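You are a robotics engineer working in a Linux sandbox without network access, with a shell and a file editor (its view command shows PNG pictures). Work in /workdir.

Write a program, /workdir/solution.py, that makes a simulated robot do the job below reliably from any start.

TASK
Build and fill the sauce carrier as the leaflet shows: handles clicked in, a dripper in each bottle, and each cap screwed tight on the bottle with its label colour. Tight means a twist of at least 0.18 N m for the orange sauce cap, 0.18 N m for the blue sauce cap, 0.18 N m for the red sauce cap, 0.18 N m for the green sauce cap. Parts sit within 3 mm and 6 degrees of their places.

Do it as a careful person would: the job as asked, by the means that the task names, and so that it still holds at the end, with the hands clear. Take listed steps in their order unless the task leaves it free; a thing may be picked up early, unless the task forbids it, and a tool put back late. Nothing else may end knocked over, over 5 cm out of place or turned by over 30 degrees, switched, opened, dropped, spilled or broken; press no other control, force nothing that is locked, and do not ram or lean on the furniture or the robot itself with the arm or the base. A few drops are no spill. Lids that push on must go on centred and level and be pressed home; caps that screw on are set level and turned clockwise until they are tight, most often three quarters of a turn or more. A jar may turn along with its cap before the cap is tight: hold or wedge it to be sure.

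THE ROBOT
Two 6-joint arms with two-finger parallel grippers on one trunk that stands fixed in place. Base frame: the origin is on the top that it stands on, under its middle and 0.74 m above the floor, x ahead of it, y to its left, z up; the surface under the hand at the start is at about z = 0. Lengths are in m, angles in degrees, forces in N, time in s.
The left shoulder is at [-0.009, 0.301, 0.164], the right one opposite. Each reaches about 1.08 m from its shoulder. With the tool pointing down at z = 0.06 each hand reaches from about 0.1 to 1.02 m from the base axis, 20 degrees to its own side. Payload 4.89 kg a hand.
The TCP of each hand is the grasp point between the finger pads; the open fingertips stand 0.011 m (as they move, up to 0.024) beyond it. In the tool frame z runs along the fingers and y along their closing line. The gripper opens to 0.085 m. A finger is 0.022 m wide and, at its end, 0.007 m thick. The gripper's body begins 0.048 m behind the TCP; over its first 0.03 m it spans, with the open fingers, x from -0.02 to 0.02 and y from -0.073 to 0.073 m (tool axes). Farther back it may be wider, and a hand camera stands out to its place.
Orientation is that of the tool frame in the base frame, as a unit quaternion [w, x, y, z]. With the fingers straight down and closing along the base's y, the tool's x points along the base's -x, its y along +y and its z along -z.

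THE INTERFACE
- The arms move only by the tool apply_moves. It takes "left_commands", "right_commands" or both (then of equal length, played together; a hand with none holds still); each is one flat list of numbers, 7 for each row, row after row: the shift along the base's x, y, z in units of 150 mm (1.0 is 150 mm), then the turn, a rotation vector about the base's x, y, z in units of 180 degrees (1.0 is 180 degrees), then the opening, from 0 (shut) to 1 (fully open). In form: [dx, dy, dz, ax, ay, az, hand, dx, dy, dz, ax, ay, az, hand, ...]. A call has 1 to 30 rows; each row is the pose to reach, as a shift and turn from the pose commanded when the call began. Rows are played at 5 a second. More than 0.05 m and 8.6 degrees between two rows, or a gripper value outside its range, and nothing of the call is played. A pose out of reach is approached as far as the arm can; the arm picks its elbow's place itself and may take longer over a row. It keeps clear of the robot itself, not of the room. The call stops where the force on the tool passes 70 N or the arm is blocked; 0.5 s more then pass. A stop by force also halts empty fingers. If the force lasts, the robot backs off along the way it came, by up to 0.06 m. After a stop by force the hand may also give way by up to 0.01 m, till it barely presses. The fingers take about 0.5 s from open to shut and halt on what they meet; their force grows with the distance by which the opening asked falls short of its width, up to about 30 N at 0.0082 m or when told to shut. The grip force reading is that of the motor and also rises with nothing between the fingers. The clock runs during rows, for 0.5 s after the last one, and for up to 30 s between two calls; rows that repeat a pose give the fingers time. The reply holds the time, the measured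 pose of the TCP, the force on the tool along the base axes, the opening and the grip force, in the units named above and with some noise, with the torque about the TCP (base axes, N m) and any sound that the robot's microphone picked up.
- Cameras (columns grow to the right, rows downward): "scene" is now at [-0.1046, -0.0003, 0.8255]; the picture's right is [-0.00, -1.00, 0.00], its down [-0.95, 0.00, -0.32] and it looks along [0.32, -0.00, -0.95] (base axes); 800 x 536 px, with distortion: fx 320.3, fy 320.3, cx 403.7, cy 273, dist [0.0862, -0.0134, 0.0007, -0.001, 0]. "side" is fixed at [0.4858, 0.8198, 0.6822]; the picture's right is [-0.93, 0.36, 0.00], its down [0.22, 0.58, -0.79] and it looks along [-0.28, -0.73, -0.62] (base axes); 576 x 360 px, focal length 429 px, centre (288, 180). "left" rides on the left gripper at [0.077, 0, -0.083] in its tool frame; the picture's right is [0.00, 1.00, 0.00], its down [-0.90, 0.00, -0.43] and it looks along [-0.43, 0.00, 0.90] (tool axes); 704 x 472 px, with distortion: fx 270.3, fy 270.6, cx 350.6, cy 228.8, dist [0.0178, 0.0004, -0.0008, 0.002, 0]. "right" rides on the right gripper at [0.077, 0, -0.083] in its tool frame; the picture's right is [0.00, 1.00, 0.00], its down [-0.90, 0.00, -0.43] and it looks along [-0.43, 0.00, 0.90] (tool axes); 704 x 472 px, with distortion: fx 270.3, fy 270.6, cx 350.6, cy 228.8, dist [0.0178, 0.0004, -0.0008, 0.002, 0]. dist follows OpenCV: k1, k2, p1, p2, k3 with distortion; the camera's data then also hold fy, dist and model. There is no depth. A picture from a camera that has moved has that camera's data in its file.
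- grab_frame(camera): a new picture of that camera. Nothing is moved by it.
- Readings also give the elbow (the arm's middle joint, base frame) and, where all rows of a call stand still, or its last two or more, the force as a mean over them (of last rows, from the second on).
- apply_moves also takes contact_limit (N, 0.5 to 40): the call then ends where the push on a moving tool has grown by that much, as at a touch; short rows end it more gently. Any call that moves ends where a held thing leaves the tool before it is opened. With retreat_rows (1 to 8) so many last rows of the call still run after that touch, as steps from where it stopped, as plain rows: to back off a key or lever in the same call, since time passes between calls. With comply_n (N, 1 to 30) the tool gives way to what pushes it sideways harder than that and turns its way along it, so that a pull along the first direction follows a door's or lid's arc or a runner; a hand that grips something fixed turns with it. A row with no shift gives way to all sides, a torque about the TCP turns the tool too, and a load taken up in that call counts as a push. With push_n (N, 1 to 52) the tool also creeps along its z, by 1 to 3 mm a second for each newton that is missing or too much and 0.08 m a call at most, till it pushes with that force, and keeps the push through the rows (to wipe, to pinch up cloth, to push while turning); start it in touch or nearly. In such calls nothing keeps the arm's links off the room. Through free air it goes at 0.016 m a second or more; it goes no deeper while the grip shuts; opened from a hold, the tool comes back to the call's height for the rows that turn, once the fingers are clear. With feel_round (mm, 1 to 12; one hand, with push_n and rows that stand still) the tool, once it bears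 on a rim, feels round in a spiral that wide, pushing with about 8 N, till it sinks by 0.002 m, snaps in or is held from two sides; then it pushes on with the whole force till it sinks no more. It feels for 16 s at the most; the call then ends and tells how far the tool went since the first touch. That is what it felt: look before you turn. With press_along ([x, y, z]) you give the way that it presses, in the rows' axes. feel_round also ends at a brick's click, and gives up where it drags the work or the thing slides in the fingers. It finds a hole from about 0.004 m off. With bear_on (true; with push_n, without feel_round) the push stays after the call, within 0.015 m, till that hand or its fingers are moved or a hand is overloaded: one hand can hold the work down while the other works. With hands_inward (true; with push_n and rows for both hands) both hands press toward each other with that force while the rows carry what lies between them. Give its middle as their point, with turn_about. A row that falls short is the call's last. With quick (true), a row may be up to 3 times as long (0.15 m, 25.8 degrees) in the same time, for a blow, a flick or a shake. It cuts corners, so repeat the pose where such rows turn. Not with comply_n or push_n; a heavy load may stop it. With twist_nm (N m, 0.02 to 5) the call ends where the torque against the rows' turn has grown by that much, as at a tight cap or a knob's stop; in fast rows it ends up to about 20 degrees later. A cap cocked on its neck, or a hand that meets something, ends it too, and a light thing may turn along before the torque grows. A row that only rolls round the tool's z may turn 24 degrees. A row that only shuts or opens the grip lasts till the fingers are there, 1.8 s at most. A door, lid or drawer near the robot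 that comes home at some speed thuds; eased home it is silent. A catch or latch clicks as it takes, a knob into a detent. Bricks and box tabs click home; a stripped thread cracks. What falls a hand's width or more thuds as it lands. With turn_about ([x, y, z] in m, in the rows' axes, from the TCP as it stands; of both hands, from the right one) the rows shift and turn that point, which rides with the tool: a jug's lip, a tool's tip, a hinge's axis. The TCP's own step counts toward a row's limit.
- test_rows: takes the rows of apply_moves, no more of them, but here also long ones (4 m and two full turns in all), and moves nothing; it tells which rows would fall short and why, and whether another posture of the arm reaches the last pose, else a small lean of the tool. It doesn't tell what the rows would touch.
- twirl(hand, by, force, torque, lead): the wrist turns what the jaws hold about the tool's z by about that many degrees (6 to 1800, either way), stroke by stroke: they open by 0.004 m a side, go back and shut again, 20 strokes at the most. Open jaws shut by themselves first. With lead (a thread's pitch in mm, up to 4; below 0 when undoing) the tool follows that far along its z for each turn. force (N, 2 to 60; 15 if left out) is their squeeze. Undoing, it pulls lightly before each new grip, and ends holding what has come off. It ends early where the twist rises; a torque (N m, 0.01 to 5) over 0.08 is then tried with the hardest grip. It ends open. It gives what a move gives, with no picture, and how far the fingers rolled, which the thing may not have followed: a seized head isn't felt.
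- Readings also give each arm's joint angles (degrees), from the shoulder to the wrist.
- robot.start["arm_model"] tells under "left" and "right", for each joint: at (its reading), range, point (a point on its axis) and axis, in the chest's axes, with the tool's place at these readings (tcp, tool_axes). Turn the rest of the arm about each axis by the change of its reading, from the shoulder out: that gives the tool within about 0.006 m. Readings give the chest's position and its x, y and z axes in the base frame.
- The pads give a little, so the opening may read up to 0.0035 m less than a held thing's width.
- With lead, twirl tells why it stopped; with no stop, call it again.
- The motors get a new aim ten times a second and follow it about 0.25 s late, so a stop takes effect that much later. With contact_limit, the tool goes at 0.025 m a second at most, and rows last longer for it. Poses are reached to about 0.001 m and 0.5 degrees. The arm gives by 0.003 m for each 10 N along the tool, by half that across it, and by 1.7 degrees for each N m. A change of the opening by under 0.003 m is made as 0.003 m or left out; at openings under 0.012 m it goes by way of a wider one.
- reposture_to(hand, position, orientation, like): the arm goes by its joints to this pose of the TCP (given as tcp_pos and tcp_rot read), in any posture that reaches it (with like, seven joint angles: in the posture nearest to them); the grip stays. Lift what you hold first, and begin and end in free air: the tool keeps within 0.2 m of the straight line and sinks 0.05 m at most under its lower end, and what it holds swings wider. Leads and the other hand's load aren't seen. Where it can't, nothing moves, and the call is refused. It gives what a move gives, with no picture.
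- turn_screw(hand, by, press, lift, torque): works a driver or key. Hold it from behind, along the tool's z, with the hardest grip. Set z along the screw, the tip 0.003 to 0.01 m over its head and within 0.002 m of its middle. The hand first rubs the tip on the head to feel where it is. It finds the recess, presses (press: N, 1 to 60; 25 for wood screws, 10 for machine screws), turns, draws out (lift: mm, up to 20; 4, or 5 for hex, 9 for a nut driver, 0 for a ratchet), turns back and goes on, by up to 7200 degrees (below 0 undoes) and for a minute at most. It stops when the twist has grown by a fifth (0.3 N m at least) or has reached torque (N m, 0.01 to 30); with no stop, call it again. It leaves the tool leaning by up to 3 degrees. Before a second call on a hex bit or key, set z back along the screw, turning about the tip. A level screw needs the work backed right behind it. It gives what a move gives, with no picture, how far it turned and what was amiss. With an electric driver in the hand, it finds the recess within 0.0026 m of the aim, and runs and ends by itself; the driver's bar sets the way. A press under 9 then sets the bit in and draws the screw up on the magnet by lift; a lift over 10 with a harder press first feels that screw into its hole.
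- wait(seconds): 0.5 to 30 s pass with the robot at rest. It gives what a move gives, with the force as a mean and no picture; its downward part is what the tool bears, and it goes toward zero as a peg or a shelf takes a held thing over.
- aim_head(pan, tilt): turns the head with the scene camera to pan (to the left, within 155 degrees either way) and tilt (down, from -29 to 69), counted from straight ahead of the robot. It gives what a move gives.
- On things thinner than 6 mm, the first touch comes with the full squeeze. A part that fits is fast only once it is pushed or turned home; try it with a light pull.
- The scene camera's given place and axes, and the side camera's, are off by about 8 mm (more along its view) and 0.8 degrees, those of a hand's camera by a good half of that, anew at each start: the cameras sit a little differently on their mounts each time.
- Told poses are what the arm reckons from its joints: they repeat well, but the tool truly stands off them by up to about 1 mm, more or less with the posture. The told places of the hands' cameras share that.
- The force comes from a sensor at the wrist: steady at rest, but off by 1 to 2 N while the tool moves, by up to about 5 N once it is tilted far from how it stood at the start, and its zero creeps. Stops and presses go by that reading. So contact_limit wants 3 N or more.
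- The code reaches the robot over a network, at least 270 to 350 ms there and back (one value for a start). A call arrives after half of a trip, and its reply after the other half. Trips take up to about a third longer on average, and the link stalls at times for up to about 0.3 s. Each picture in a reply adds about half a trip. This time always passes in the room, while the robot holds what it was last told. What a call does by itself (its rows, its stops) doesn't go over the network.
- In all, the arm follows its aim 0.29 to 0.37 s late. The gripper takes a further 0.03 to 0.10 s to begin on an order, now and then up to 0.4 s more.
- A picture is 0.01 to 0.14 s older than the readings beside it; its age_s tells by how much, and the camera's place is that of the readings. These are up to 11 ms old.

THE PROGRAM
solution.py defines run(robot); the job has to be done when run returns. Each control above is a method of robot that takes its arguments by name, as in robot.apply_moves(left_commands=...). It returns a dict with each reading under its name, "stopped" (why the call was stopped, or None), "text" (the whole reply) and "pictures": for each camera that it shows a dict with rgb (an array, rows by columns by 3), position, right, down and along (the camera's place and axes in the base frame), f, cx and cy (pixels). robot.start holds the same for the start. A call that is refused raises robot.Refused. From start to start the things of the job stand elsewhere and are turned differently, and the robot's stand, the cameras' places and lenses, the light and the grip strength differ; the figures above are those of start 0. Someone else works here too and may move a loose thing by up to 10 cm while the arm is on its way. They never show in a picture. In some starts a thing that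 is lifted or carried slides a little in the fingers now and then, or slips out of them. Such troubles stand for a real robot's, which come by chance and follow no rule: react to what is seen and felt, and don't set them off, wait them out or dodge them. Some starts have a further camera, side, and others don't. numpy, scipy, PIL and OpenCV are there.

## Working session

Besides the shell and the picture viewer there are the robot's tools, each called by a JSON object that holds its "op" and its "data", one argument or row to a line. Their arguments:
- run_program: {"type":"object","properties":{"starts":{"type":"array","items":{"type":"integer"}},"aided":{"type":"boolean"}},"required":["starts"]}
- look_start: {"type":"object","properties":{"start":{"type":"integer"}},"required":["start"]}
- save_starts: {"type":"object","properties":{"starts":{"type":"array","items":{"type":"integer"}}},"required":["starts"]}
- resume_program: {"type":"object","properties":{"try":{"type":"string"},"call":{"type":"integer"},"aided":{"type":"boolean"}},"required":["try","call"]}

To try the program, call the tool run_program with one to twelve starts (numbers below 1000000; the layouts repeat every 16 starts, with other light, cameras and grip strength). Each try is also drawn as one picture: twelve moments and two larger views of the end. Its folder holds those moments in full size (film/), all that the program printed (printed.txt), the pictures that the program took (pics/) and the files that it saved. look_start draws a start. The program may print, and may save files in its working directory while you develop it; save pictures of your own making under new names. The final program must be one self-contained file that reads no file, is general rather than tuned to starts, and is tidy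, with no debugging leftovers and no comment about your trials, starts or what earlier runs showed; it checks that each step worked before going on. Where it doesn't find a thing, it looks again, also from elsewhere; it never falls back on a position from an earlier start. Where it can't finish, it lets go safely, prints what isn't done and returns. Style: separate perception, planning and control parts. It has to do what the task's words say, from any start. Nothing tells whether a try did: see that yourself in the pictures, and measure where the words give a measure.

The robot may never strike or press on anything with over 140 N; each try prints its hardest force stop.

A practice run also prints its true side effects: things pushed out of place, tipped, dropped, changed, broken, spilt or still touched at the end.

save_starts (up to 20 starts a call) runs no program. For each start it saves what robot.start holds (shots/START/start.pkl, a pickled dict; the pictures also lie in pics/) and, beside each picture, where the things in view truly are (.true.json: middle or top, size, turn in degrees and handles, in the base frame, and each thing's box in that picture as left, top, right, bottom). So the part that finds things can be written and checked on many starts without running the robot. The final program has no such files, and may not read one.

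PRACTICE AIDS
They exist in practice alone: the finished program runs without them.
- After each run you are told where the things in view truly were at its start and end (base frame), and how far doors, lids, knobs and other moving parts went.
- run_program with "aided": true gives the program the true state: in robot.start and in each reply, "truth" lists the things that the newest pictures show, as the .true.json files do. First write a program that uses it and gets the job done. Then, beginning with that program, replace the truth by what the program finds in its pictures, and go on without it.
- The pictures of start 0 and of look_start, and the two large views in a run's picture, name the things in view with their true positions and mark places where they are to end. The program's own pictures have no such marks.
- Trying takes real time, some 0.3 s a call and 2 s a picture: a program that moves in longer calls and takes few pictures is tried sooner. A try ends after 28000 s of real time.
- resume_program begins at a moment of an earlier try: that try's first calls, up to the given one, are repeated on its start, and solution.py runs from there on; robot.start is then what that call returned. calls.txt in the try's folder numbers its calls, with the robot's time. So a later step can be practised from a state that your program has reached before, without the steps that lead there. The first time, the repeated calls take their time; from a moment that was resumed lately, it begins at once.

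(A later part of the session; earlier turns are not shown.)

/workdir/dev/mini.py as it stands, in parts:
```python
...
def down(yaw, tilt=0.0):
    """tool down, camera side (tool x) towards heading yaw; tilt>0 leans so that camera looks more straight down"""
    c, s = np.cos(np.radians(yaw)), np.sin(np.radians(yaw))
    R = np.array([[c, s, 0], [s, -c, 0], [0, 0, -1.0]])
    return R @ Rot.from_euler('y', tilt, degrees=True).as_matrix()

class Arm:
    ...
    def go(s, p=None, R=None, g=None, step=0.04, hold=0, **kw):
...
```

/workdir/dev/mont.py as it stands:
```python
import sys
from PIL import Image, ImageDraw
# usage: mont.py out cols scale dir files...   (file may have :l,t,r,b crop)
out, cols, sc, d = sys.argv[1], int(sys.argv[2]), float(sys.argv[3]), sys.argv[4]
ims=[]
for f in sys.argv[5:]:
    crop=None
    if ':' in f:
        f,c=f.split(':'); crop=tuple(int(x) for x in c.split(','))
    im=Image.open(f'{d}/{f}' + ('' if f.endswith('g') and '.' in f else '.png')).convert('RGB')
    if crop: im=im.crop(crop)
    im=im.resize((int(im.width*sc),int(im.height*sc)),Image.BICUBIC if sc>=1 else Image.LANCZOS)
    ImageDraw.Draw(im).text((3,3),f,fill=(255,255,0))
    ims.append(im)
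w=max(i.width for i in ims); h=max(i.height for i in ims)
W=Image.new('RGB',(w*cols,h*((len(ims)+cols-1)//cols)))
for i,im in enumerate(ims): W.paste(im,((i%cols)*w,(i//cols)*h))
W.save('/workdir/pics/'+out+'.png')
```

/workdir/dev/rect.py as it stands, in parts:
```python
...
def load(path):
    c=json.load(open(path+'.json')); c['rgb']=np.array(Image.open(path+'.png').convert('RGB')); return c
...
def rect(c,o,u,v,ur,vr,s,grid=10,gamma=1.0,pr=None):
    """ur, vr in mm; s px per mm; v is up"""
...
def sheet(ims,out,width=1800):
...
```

View /workdir/pics/a.png

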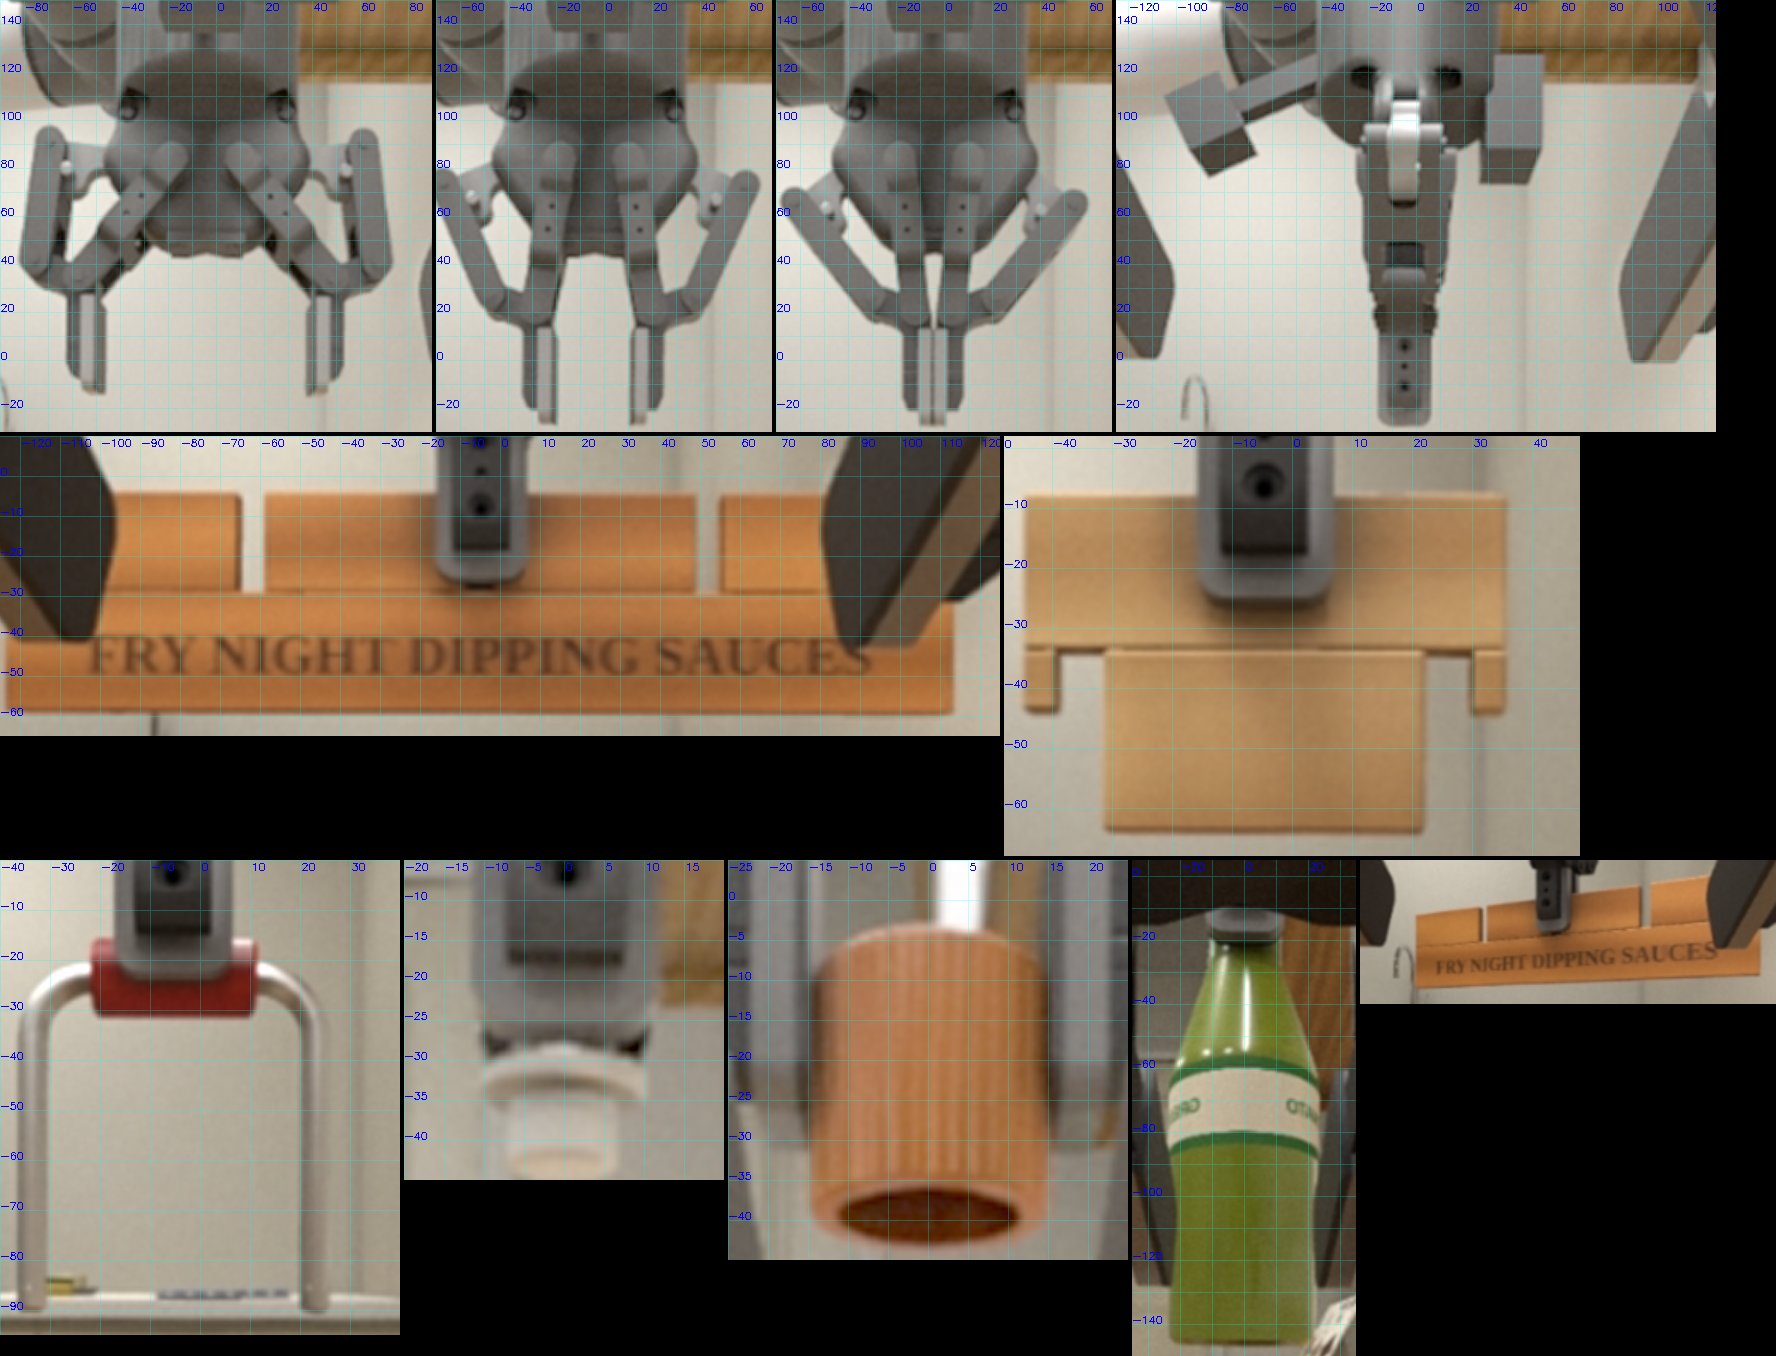

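View /workdir/pics/b.png

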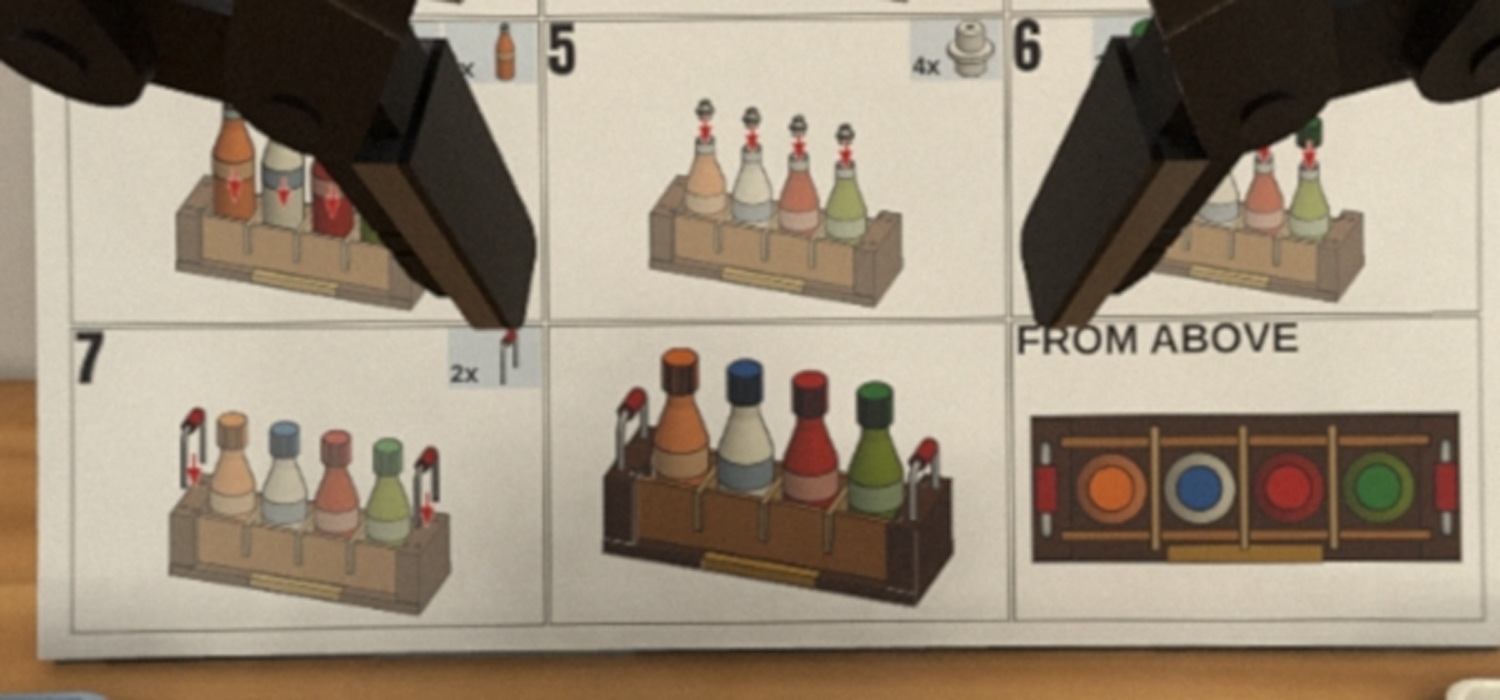

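```bash
cd /workdir; mkdir -p src
cat > src/a_head.py <<'EOF'
"""Build and fill the sauce carrier with two arms.

The file has five parts: geometry, the kit's shapes, perception, planning and control.
Lengths are in metres and angles in radians unless a name says otherwise. A pose is a
4 x 4 matrix. Each part's own frame has its origin in the middle of its foot, z up.
"""
import itertools
from dataclasses import dataclass, field

import cv2
import numpy as np
from scipy import ndimage
from scipy.spatial.transform import Rotation

MM = 0.001
DEG = np.pi / 180
X, Y, Z = np.eye(3)


EOF
cat > src/b_geometry.py <<'EOF'
# ======================================================================================
# Geometry
# ======================================================================================

def shift(vector):
    pose = np.eye(4)
    pose[:3, 3] = vector
    return pose


def turn(rotation_vector):
    pose = np.eye(4)
    pose[:3, :3] = cv2.Rodrigues(np.asarray(rotation_vector, float))[0]
    return pose


def standing(x, y, z=0.0, yaw=0.0):
    return shift([x, y, z]) @ turn(Z * yaw)


def inverse(pose):
    result = np.eye(4)
    result[:3, :3] = pose[:3, :3].T
    result[:3, 3] = -pose[:3, :3].T @ pose[:3, 3]
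    return result


def apply(pose, points):
    return np.asarray(points) @ pose[:3, :3].T + pose[:3, 3]


def nudged(pose, step):
    """The pose shifted by step[:3] and turned about its origin by step[3:], in outer axes."""
    result = turn(step[3:]) @ pose
    result[:3, 3] = pose[:3, 3] + step[:3]
    return result


def difference(pose, other):
    """The step that nudges `other` into `pose`."""
    rotation = Rotation.from_matrix(pose[:3, :3] @ other[:3, :3].T)
    return np.r_[pose[:3, 3] - other[:3, 3], rotation.as_rotvec()]


def yaw_of(pose):
    return np.arctan2(pose[1, 0], pose[0, 0])


def wrapped(angle):
    return (angle + np.pi) % (2 * np.pi) - np.pi


def length(vectors):
    return np.linalg.norm(vectors, axis=-1)


def unit(vectors):
    return vectors / np.maximum(length(vectors), 1e-12)[..., None]


def circle(count):
    angles = (np.arange(count) + 0.5) * 2 * np.pi / count
    return np.c_[np.cos(angles), np.sin(angles), np.zeros(count)]


class Solid:
    """A convex body: all points p with normals @ p <= offsets."""

    def __init__(self, normals, offsets, corners):
        self.normals, self.offsets, self.corners = normals, offsets, corners

    @classmethod
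    def box(cls, *spans):
        low, high = np.sort(np.array(spans, float), axis=1).T
        corners = np.array(list(itertools.product(*zip(low, high))))
        return cls(np.r_[np.eye(3), -np.eye(3)], np.r_[high, -low], corners)

    @classmethod
    def cone(cls, z0, r0, z1, r1, sides=20):
        radial = circle(sides)
        normals = unit(radial * (z1 - z0) + Z * (r0 - r1))
        offsets = np.sum(normals * (radial * r0 * np.cos(np.pi / sides) + Z * z0), axis=1)
        corners = np.r_[radial * r0 + Z * z0, radial * r1 + Z * z1]
        return cls(np.r_[normals, [Z, -Z]], np.r_[offsets, z1, -z0], corners)

    def at(self, pose):
        normals = self.normals @ pose[:3, :3].T
        return Solid(normals, self.offsets + normals @ pose[:3, 3], apply(pose, self.corners))

    def distance(self, points):
        """Signed distance; beside an edge it errs on the near side."""
        return (points @ self.normals.T - self.offsets).max(axis=-1)

    def hides(self, eye, points, margin):
        """Which points lie behind the body, grown by the margin, as seen from the eye."""
        start = self.normals @ eye - self.offsets - margin
        rate = (points - eye) @ self.normals.T
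        rate[np.abs(rate) < 1e-12] = 1e-12
        crossing = -start / rate
        enter = np.where(rate < 0, crossing, 0).max(axis=-1)
        leave = np.where(rate > 0, crossing, 1).min(axis=-1)
        return np.maximum(enter, 0) < np.minimum(leave, 1)


class Shape:
    """A rigid thing as convex solids, with the edges that it shows in a picture.

    The building methods take millimetres and return the shape, so that they chain.
    """

    def __init__(self, spacing_mm=2.0):
        self.spacing = spacing_mm * MM
        self.solids, self.cones = [], []
        self.points, self.tangents = np.zeros((0, 3)), np.zeros((0, 3))

    def _add_edge(self, points, tangents):
        self.points = np.r_[self.points, points]
        self.tangents = np.r_[self.tangents, np.broadcast_to(tangents, points.shape)]

    def _along(self, start, end):
        count = max(1, int(round(length(end - start) / self.spacing)))
        return start + np.outer((np.arange(count) + 0.5) / count, end - start)

    def boxes(self, spans_mm):
        """Adds boxes that are joined into one body, and the creases of that body."""
        boxes = [Solid.box(*(np.array(spans) * MM)) for spans in spans_mm]
        self.solids += boxes
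        for box in boxes:
            for start, end in itertools.combinations(box.corners, 2):
                across = np.eye(3)[start == end]
                if len(across) != 2:
                    continue
                points = self._along(start, end)
                filled = sum(self.distance(points + 0.1 * MM * (signs @ across)) < 0
                             for signs in np.array([[1, 1], [1, -1], [-1, 1], [-1, -1]]))
                self._add_edge(points[filled % 2 == 1], unit(end - start))
        return self

    def lathe(self, profile_mm, frame=np.eye(4)):
        """Adds a turned body, given as (height, radius) pairs along the frame's z."""
        profile = np.array(profile_mm) * MM
        for (z0, r0), (z1, r1) in zip(profile, profile[1:]):
            if z1 > z0:
                self.solids.append(Solid.cone(z0, r0, z1, r1).at(frame))
                self.cones.append((frame, z0, r0, z1, r1))
        return self

    def rings(self, rings_mm, frame=np.eye(4)):
        """Adds round edges, given as (height, radius) pairs along the frame's z."""
        for height, radius in np.array(rings_mm) * MM:
            radial = circle(max(16, int(2 * np.pi * radius / self.spacing)))
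            self._add_edge(apply(frame, radial * radius + Z * height),
                           np.cross(Z, radial) @ frame[:3, :3].T)
        return self

    @property
    def corners(self):
        return np.vstack([solid.corners for solid in self.solids])

    def distance(self, points):
        return np.min([solid.distance(points) for solid in self.solids], axis=0)

    def hides(self, eye, points, margin):
        return np.any([solid.hides(eye, points, margin) for solid in self.solids], axis=0)

    def outline(self, eye):
        """Points and tangents of the edges and silhouettes in sight of the eye."""
        points, tangents = [self.points], [self.tangents]
        for frame, z0, r0, z1, r1 in self.cones:
            local = apply(inverse(frame), eye)
            cosine = (r0 + (r1 - r0) * (local[2] - z0) / (z1 - z0)) / max(length(local[:2]), MM)
            if abs(cosine) >= 1:
                continue
            for sign in (1, -1):
                angle = np.arctan2(local[1], local[0]) + sign * np.arccos(cosine)
                radial = np.array([np.cos(angle), np.sin(angle), 0])
                start, end = apply(frame, [radial * r0 + Z * z0, radial * r1 + Z * z1])
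                points.append(self._along(start, end))
                tangents.append(np.tile(unit(end - start), (len(points[-1]), 1)))
        points, tangents = np.vstack(points), np.vstack(tangents)
        seen = ~self.hides(eye, points, -0.1 * MM)
        return points[seen], tangents[seen]


EOF
python3 -c "
import sys; sys.path.insert(0,'dev')
from rect import *
D='runs/003_start3/pics/'
a=np.radians(-84);u=[np.cos(a),np.sin(a),0];v=[-np.sin(a),np.cos(a),0]
ims=[rect(load(D+'041_right'),[.332,.142,.072],v,u,(-55,55),(100,145),8,5,.6)]
ims+=[rect(load(D+'015_left'),[.332,.142,.072],v,u,(-55,55),(-145,-100),8,5,.6)]
ims+=[rect(load(D+'010_left'),[.332,.142,.010],u,v,(-140,140),(-60,60),3.5,10,.7)]
ims+=[rect(load('runs/004_start3/pics/152_right'),[.30,-.21,.146],[1,0,0],[0,1,0],(-20,20),(-20,20),10,5,1)]
sheet(ims,'a')
"
```

```text
(no output)
```

View /workdir/pics/a.png

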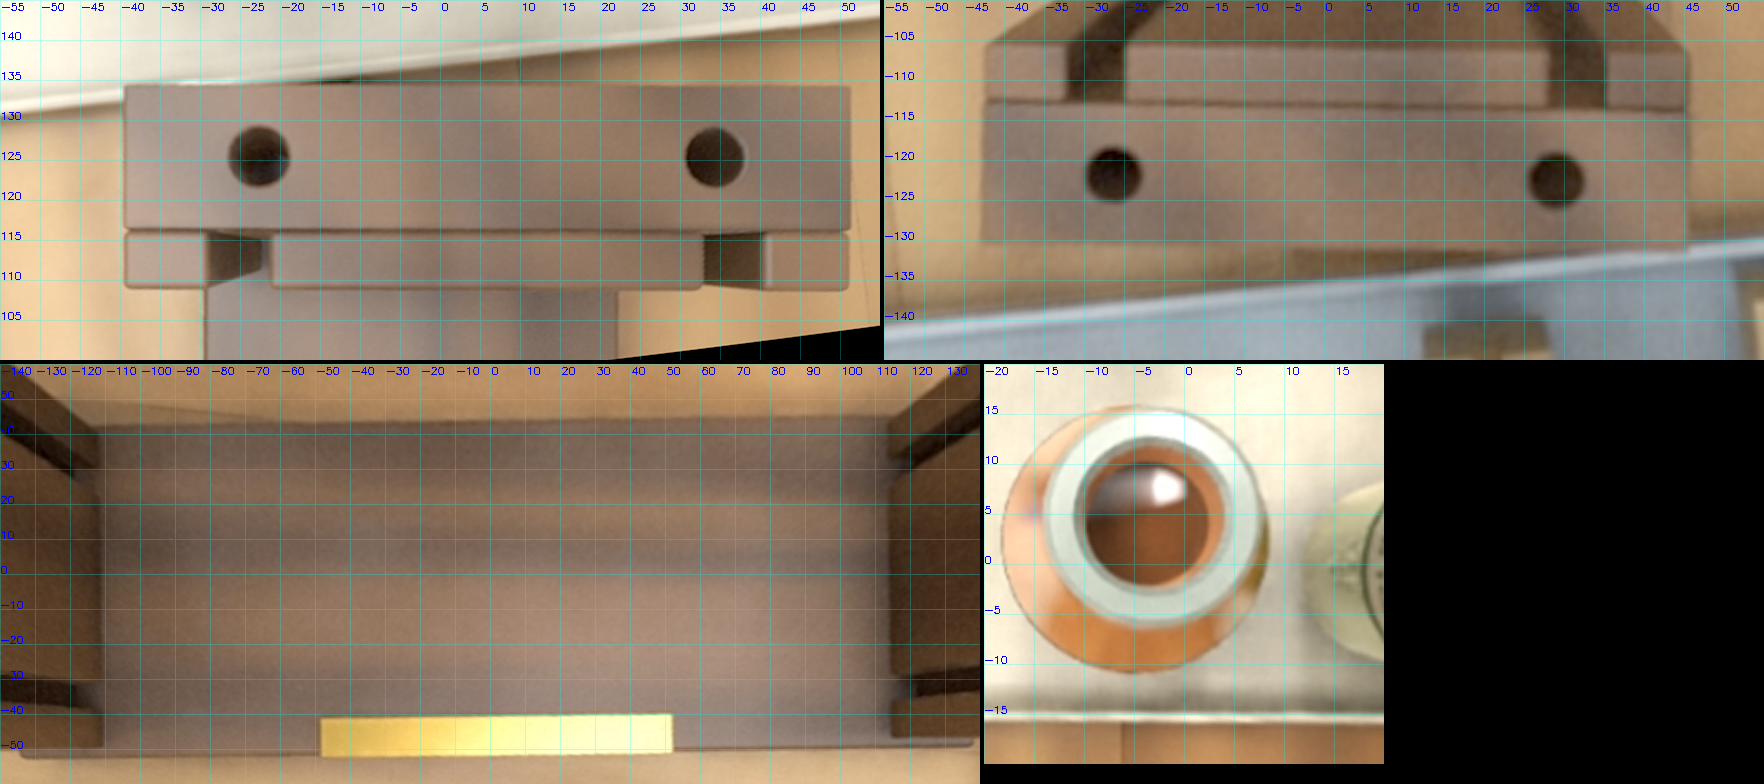

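```bash
cd /workdir; cat src/a_head.py src/b_geometry.py > /tmp/g.py; python3 -c "
exec(open('/tmp/g.py').read())
import pickle
np.set_printoptions(precision=4,suppress=True,linewidth=200)
for s in range(0,16,2):
    st=pickle.load(open(f'shots/{s}/start.pkl','rb'))
    for side in ('left','right'):
        m=st['arm_model'][side]; T=np.eye(4); T[:3,:3]=np.array(m['tool_axes']).T; T[:3,3]=m['tcp']
        C=np.eye(4); C[:3,:3]=np.array(st['chest axes']).T; C[:3,3]=st['chest position']
        T=C@T
        p=st['pictures'][side]; V=np.eye(4); V[:3,:3]=np.c_[p['right'],p['down'],p['along']]; V[:3,3]=p['position']
        M=inverse(T)@V
        print(s,side,T[:3,3]-st[side+'_tcp_pos'],M[:3,3],M[:3,2],M[:3,0],p['f'],p['cx'],p['cy'],p['dist'][:2],p['rgb'].shape[:2],m['point'][0])
    p=st['pictures']['scene']; print('    scene',p['position'],p['f'],p['dist'][:2],p['rgb'].shape)
"
```

```text
0 left [-0.0001 -0.0001 -0.0002] [ 0.0762  0.0015 -0.0826] [-0.4306 -0.0002  0.9025] [0.0004 1.     0.0003] 270.3 350.6 228.8 [0.0178 0.0004] (472, 704) [0.06, 0.42, 0.0]
0 right [ 0.0002 -0.0002  0.0001] [ 0.0767  0.0006 -0.0827] [-0.4304 -0.0001  0.9027] [0.0004 1.     0.0004] 270.3 350.6 228.8 [0.0178 0.0004] (472, 704) [0.06, -0.42, 0.0]
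    scene [-0.1046 -0.0003  0.8255] 320.3 [ 0.0862 -0.0134] (536, 800, 3)
2 left [ 0.0001 -0.0002  0.0001] [ 0.0785 -0.0011 -0.0827] [-0.4307 -0.0011  0.9025] [-0.001   1.      0.0007] 270.3 350.6 228.8 [0.0178 0.0004] (472, 704) [0.06, 0.42, 0.0]
2 right [-0.0001  0.      0.0004] [ 0.0773 -0.     -0.0827] [-0.4306 -0.0011  0.9026] [-0.0012  1.      0.0007] 270.3 350.6 228.8 [0.0178 0.0004] (472, 704) [0.06, -0.42, 0.0]
    scene [-0.1037  0.0456  0.839 ] 317.4 [ 0.0862 -0.0134] (536, 800, 3)
4 left [-0.0001  0.0001  0.    ] [ 0.078  -0.0013 -0.0827] [-0.4306 -0.0001  0.9026] [-0.0004  1.     -0.0001] 270.3 350.6 228.8 [0.0178 0.0004] (472, 704) [0.06, 0.42, 0.0]
4 right [-0.0001  0.      0.0001] [ 0.077  -0.     -0.0829] [-0.4305 -0.0001  0.9026] [-0.0008  1.     -0.0003] 270.3 350.6 228.8 [0.0178 0.0004] (472, 704) [0.06, -0.42, 0.0]
    scene [-0.0916  0.0062  0.8355] 314.6 [ 0.0862 -0.0134] (536, 800, 3)
6 left [-0.     -0.      0.0001] [ 0.0768  0.0015 -0.0828] [-0.4306 -0.0004  0.9024] [0.0001 1.     0.0007] 270.3 350.6 228.8 [0.0178 0.0004] (472, 704) [0.06, 0.42, 0.0]
6 right [ 0.0003  0.0002 -0.0002] [ 0.0771  0.0003 -0.0828] [-0.4308 -0.0005  0.9023] [0.0002 1.     0.0007] 270.3 350.6 228.8 [0.0178 0.0004] (472, 704) [0.06, -0.42, 0.0]
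    scene [-0.101   0.0498  0.844 ] 403.2 [ 0.0862 -0.0134] (536, 800, 3)
8 left [-0.0001 -0.0002  0.0001] [ 0.0778  0.0017 -0.0826] [-0.4288  0.0006  0.9034] [ 0.0008  1.     -0.0001] 270.3 350.6 228.8 [0.0178 0.0004] (472, 704) [0.06, 0.42, 0.0]
8 right [-0.0001 -0.0001  0.0001] [ 0.0774  0.0005 -0.0824] [-0.429   0.0005  0.9032] [ 0.0007  1.     -0.0002] 270.3 350.6 228.8 [0.0178 0.0004] (472, 704) [0.06, -0.42, 0.0]
    scene [-0.1006  0.0286  0.8331] 319.7 [ 0.0862 -0.0134] (536, 800, 3)
10 left [-0.0001 -0.0001 -0.0001] [ 0.0754  0.0008 -0.0827] [-0.4304 -0.0005  0.9027] [-0.0001  1.      0.0005] 270.3 350.6 228.8 [0.0178 0.0004] (472, 704) [0.06, 0.42, 0.0]
10 right [-0.0001 -0.0001  0.0001] [ 0.0763  0.0001 -0.0829] [-0.4303 -0.      0.9027] [0.0001 1.     0.    ] 270.3 350.6 228.8 [0.0178 0.0004] (472, 704) [0.06, -0.42, 0.0]
    scene [-0.1036  0.0323  0.8324] 288.4 [ 0.0862 -0.0134] (536, 800, 3)
12 left [ 0.0001 -0.0001  0.0001] [ 0.0783 -0.0007 -0.0828] [-0.4304 -0.0017  0.9026] [-0.0002  1.      0.0019] 270.3 350.6 228.8 [0.0178 0.0004] (472, 704) [0.06, 0.42, 0.0]
12 right [ 0.     -0.0001  0.    ] [ 0.0771 -0.     -0.0829] [-0.4304 -0.0018  0.9027] [-0.0005  1.      0.0017] 270.3 350.6 228.8 [0.0178 0.0004] (472, 704) [0.06, -0.42, 0.0]
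    scene [-0.1018  0.036   0.8353] 308.0 [ 0.0862 -0.0134] (536, 800, 3)
14 left [-0.0003  0.     -0.0002] [ 0.078   0.0006 -0.0827] [-0.4301  0.0003  0.9027] [0.0012 1.     0.0003] 270.3 350.6 228.8 [0.0178 0.0004] (472, 704) [0.06, 0.42, 0.0]
14 right [-0.0002  0.0001 -0.0001] [ 0.077  0.    -0.083] [-0.4304  0.0002  0.9027] [0.0011 1.     0.0002] 270.3 350.6 228.8 [0.0178 0.0004] (472, 704) [0.06, -0.42, 0.0]
    scene [-0.0966  0.0216  0.834 ] 332.5 [ 0.0862 -0.0134] (536, 800, 3)
```

{"op": "save_starts", "data": {
  "starts": [16,18,20,22,36,52,1000,1001,1002,1003,50004,999988]
}}

```text
shots/16: start.pkl, pics/000_scene.true.json, pics/000_right.true.json, pics/000_left.true.json, pics/000_side.true.json
shots/18: start.pkl, pics/000_scene.true.json, pics/000_right.true.json, pics/000_left.true.json, pics/000_side.true.json
shots/20: start.pkl, pics/000_scene.true.json, pics/000_right.true.json, pics/000_left.true.json, pics/000_side.true.json
shots/22: start.pkl, pics/000_scene.true.json, pics/000_right.true.json, pics/000_left.true.json, pics/000_side.true.json
shots/36: start.pkl, pics/000_scene.true.json, pics/000_right.true.json, pics/000_left.true.json, pics/000_side.true.json
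shots/52: start.pkl, pics/000_scene.true.json, pics/000_right.true.json, pics/000_left.true.json, pics/000_side.true.json
shots/1000: start.pkl, pics/000_scene.true.json, pics/000_right.true.json, pics/000_left.true.json, pics/000_side.true.json
shots/1001: start.pkl, pics/000_scene.true.json, pics/000_right.true.json, pics/000_left.true.json, pics/000_side.true.json
shots/1002: start.pkl, pics/000_scene.true.json, pics/000_right.true.json, pics/000_left.true.json, pics/000_side.true.json
shots/1003: start.pkl, pics/000_scene.true.json, pics/000_right.true.json, pics/000_left.true.json, pics/000_side.true.json
shots/50004: start.pkl, pics/000_scene.true.json, pics/000_right.true.json, pics/000_left.true.json, pics/000_side.true.json
shots/999988: start.pkl, pics/000_scene.true.json, pics/000_right.true.json, pics/000_left.true.json, pics/000_side.true.json
```

```bash
cd /workdir; python3 -c "
import json,glob,pickle
for s in [0,16,2,18,4,20,36,52,50004,999988,6,22,1000,1001,1002,1003]:
    seen={}
    for f in glob.glob(f'shots/{s}/pics/*.true.json'):
        for t in json.load(open(f))['things']:
            seen[(t['name'],tuple(t['centre']))]=t
    st=pickle.load(open(f'shots/{s}/start.pkl','rb'))
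    print(s,s%16,st['left_tcp_pos'],st['pictures']['left']['f'],st['pictures']['scene']['f'],end=' ')
    for k in sorted(seen):
        t=seen[k]
        if any(w in k[0] for w in ('base','hot')) or t['tilt']>5: print(t['name'].split()[0],t['centre'],t['yaw'],t['tilt'],end=' | ')
    print()
"
cat dev/mini.py > solution.py; cat >> solution.py <<'EOF'
import pickle
def run(robot):
    L, R = Arm(robot, 'left'), Arm(robot, 'right')
    log = []
    def shot(A, p, yaw, tilt=0, g=None):
        r0 = A.go(p, down(yaw, tilt), g=g)
        pic = A.pic()['pictures'][A.side]
        r1 = robot.wait(seconds=0.5)
        log.append((A.side, A.p.copy(), A.R.copy(), r0, pic, r1))
    for A, home in ((L, [0.35, 0.6, 0.3]), (R, [0.4, -0.3, 0.3])):
        A.go([0.36, A.p[1], 0.3])
        shot(A, [0.38, 0.142, 0.25], 180)
        shot(A, [0.35, 0.142, 0.12], 180)
        shot(A, [0.35, 0.24, 0.11], 180)
        shot(A, [0.32, 0.29, 0.11], 270)
        shot(A, [0.32, 0.25, 0.11], 90)
        shot(A, [0.332, 0.10, 0.2], 90)
        shot(A, [0.31, 0.142, 0.14], 45)
        shot(A, [0.345, 0.0, 0.11], 90)
        shot(A, [0.37, 0.04, 0.11], 180)
        shot(A, [0.345, 0.04, 0.11], 270)
        shot(A, [0.332, 0.18, 0.2], 270)
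        shot(A, [0.31, 0.142, 0.14], 320)
        shot(A, [0.36, 0.142, 0.14], 180, 20)
        shot(A, [0.31, 0.142, 0.12], 180, -25)
        A.go([0.35, 0.142, 0.3], down(180))
        shot(A, home, 180)
        if A is L: L.go([0.35, 0.6, 0.3])
    pickle.dump(log, open('log.pkl', 'wb'))
EOF
```

```text
0 0 [0.4744, 0.0238, 0.2881] 270.3 320.3 hot [-0.048, -0.181, 0.023] 44.0 90 | sauce [0.23, -0.019, 0.036] -34.0 0 | 
16 0 [0.5605, -0.0174, 0.3114] 270.3 294.4 hot [-0.048, -0.181, 0.023] 44.0 90 | sauce [0.23, -0.019, 0.036] -34.0 0 | 
2 2 [0.2075, 0.9175, 0.2946] 270.3 317.4 hot [0.039, 0.13, 0.023] 169.0 90 | sauce [0.309, 0.59, 0.036] -91.0 0 | 
18 2 [0.3495, 0.9006, 0.2871] 270.3 328.6 hot [0.039, 0.13, 0.023] 169.0 90 | sauce [0.309, 0.59, 0.036] -91.0 0 | 
4 4 [0.5609, -0.0088, 0.3414] 270.3 314.6 hot [0.369, -0.212, 0.027] 108.0 90 | sauce [0.237, 0.013, 0.036] 163.0 0 | white [0.39, -0.179, 0.014] 53.0 108 | 
20 4 [0.5609, 0.0212, 0.2692] 270.3 317.2 hot [0.369, -0.212, 0.026] 108.0 90 | sauce [0.237, 0.013, 0.036] 163.0 0 | white [0.39, -0.179, 0.014] 52.0 108 | 
36 4 [0.3878, -0.0129, 0.3629] 270.3 325.4 hot [0.369, -0.212, 0.026] 108.0 90 | sauce [0.237, 0.013, 0.036] 163.0 0 | white [0.39, -0.179, 0.014] 52.0 108 | 
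52 4 [0.5588, 0.0488, 0.3172] 270.3 321.3 hot [0.369, -0.212, 0.026] 108.0 90 | sauce [0.237, 0.013, 0.036] 163.0 0 | white [0.39, -0.179, 0.014] 53.0 108 | 
50004 4 [0.4736, 0.0191, 0.2728] 270.3 381.0 hot [0.369, -0.212, 0.026] 108.0 90 | sauce [0.237, 0.013, 0.036] 163.0 0 | white [0.39, -0.179, 0.014] 52.0 108 | 
999988 4 [0.5579, 0.0613, 0.2628] 270.3 324.8 hot [0.369, -0.212, 0.026] 108.0 90 | sauce [0.237, 0.013, 0.036] 163.0 0 | white [0.39, -0.179, 0.014] 52.0 108 | 
6 6 [0.4349, 0.4595, 0.3083] 270.3 403.2 hot [0.243, 0.105, 0.071] -89.0 0 | sauce [0.304, 0.518, 0.036] -158.0 0 | 
22 6 [0.3483, 0.9099, 0.304] 270.3 342.8 hot [0.243, 0.105, 0.071] -89.0 0 | sauce [0.304, 0.518, 0.036] -158.0 0 | 
1000 8 [0.4189, 0.8473, 0.2989] 270.3 293.5 hot [0.149, -0.14, 0.071] -116.0 0 | sauce [0.348, 0.253, 0.036] -131.0 0 | 
1001 9 [0.3504, 0.8964, 0.3356] 270.3 409.1 hot [0.1, 0.165, 0.071] 31.0 0 | sauce [0.309, 0.582, 0.036] 18.0 0 | 
1002 10 [0.3868, 0.5192, 0.357] 270.3 292.5 hot [0.079, 0.103, 0.071] -165.0 0 | sauce [0.333, 0.497, 0.036] -111.0 0 | 
1003 11 [0.5978, 0.3661, 0.3238] 270.3 370.7 hot [0.084, -0.145, 0.071] -16.0 0 | sauce [0.332, 0.155, 0.036] -91.0 0 | 
```

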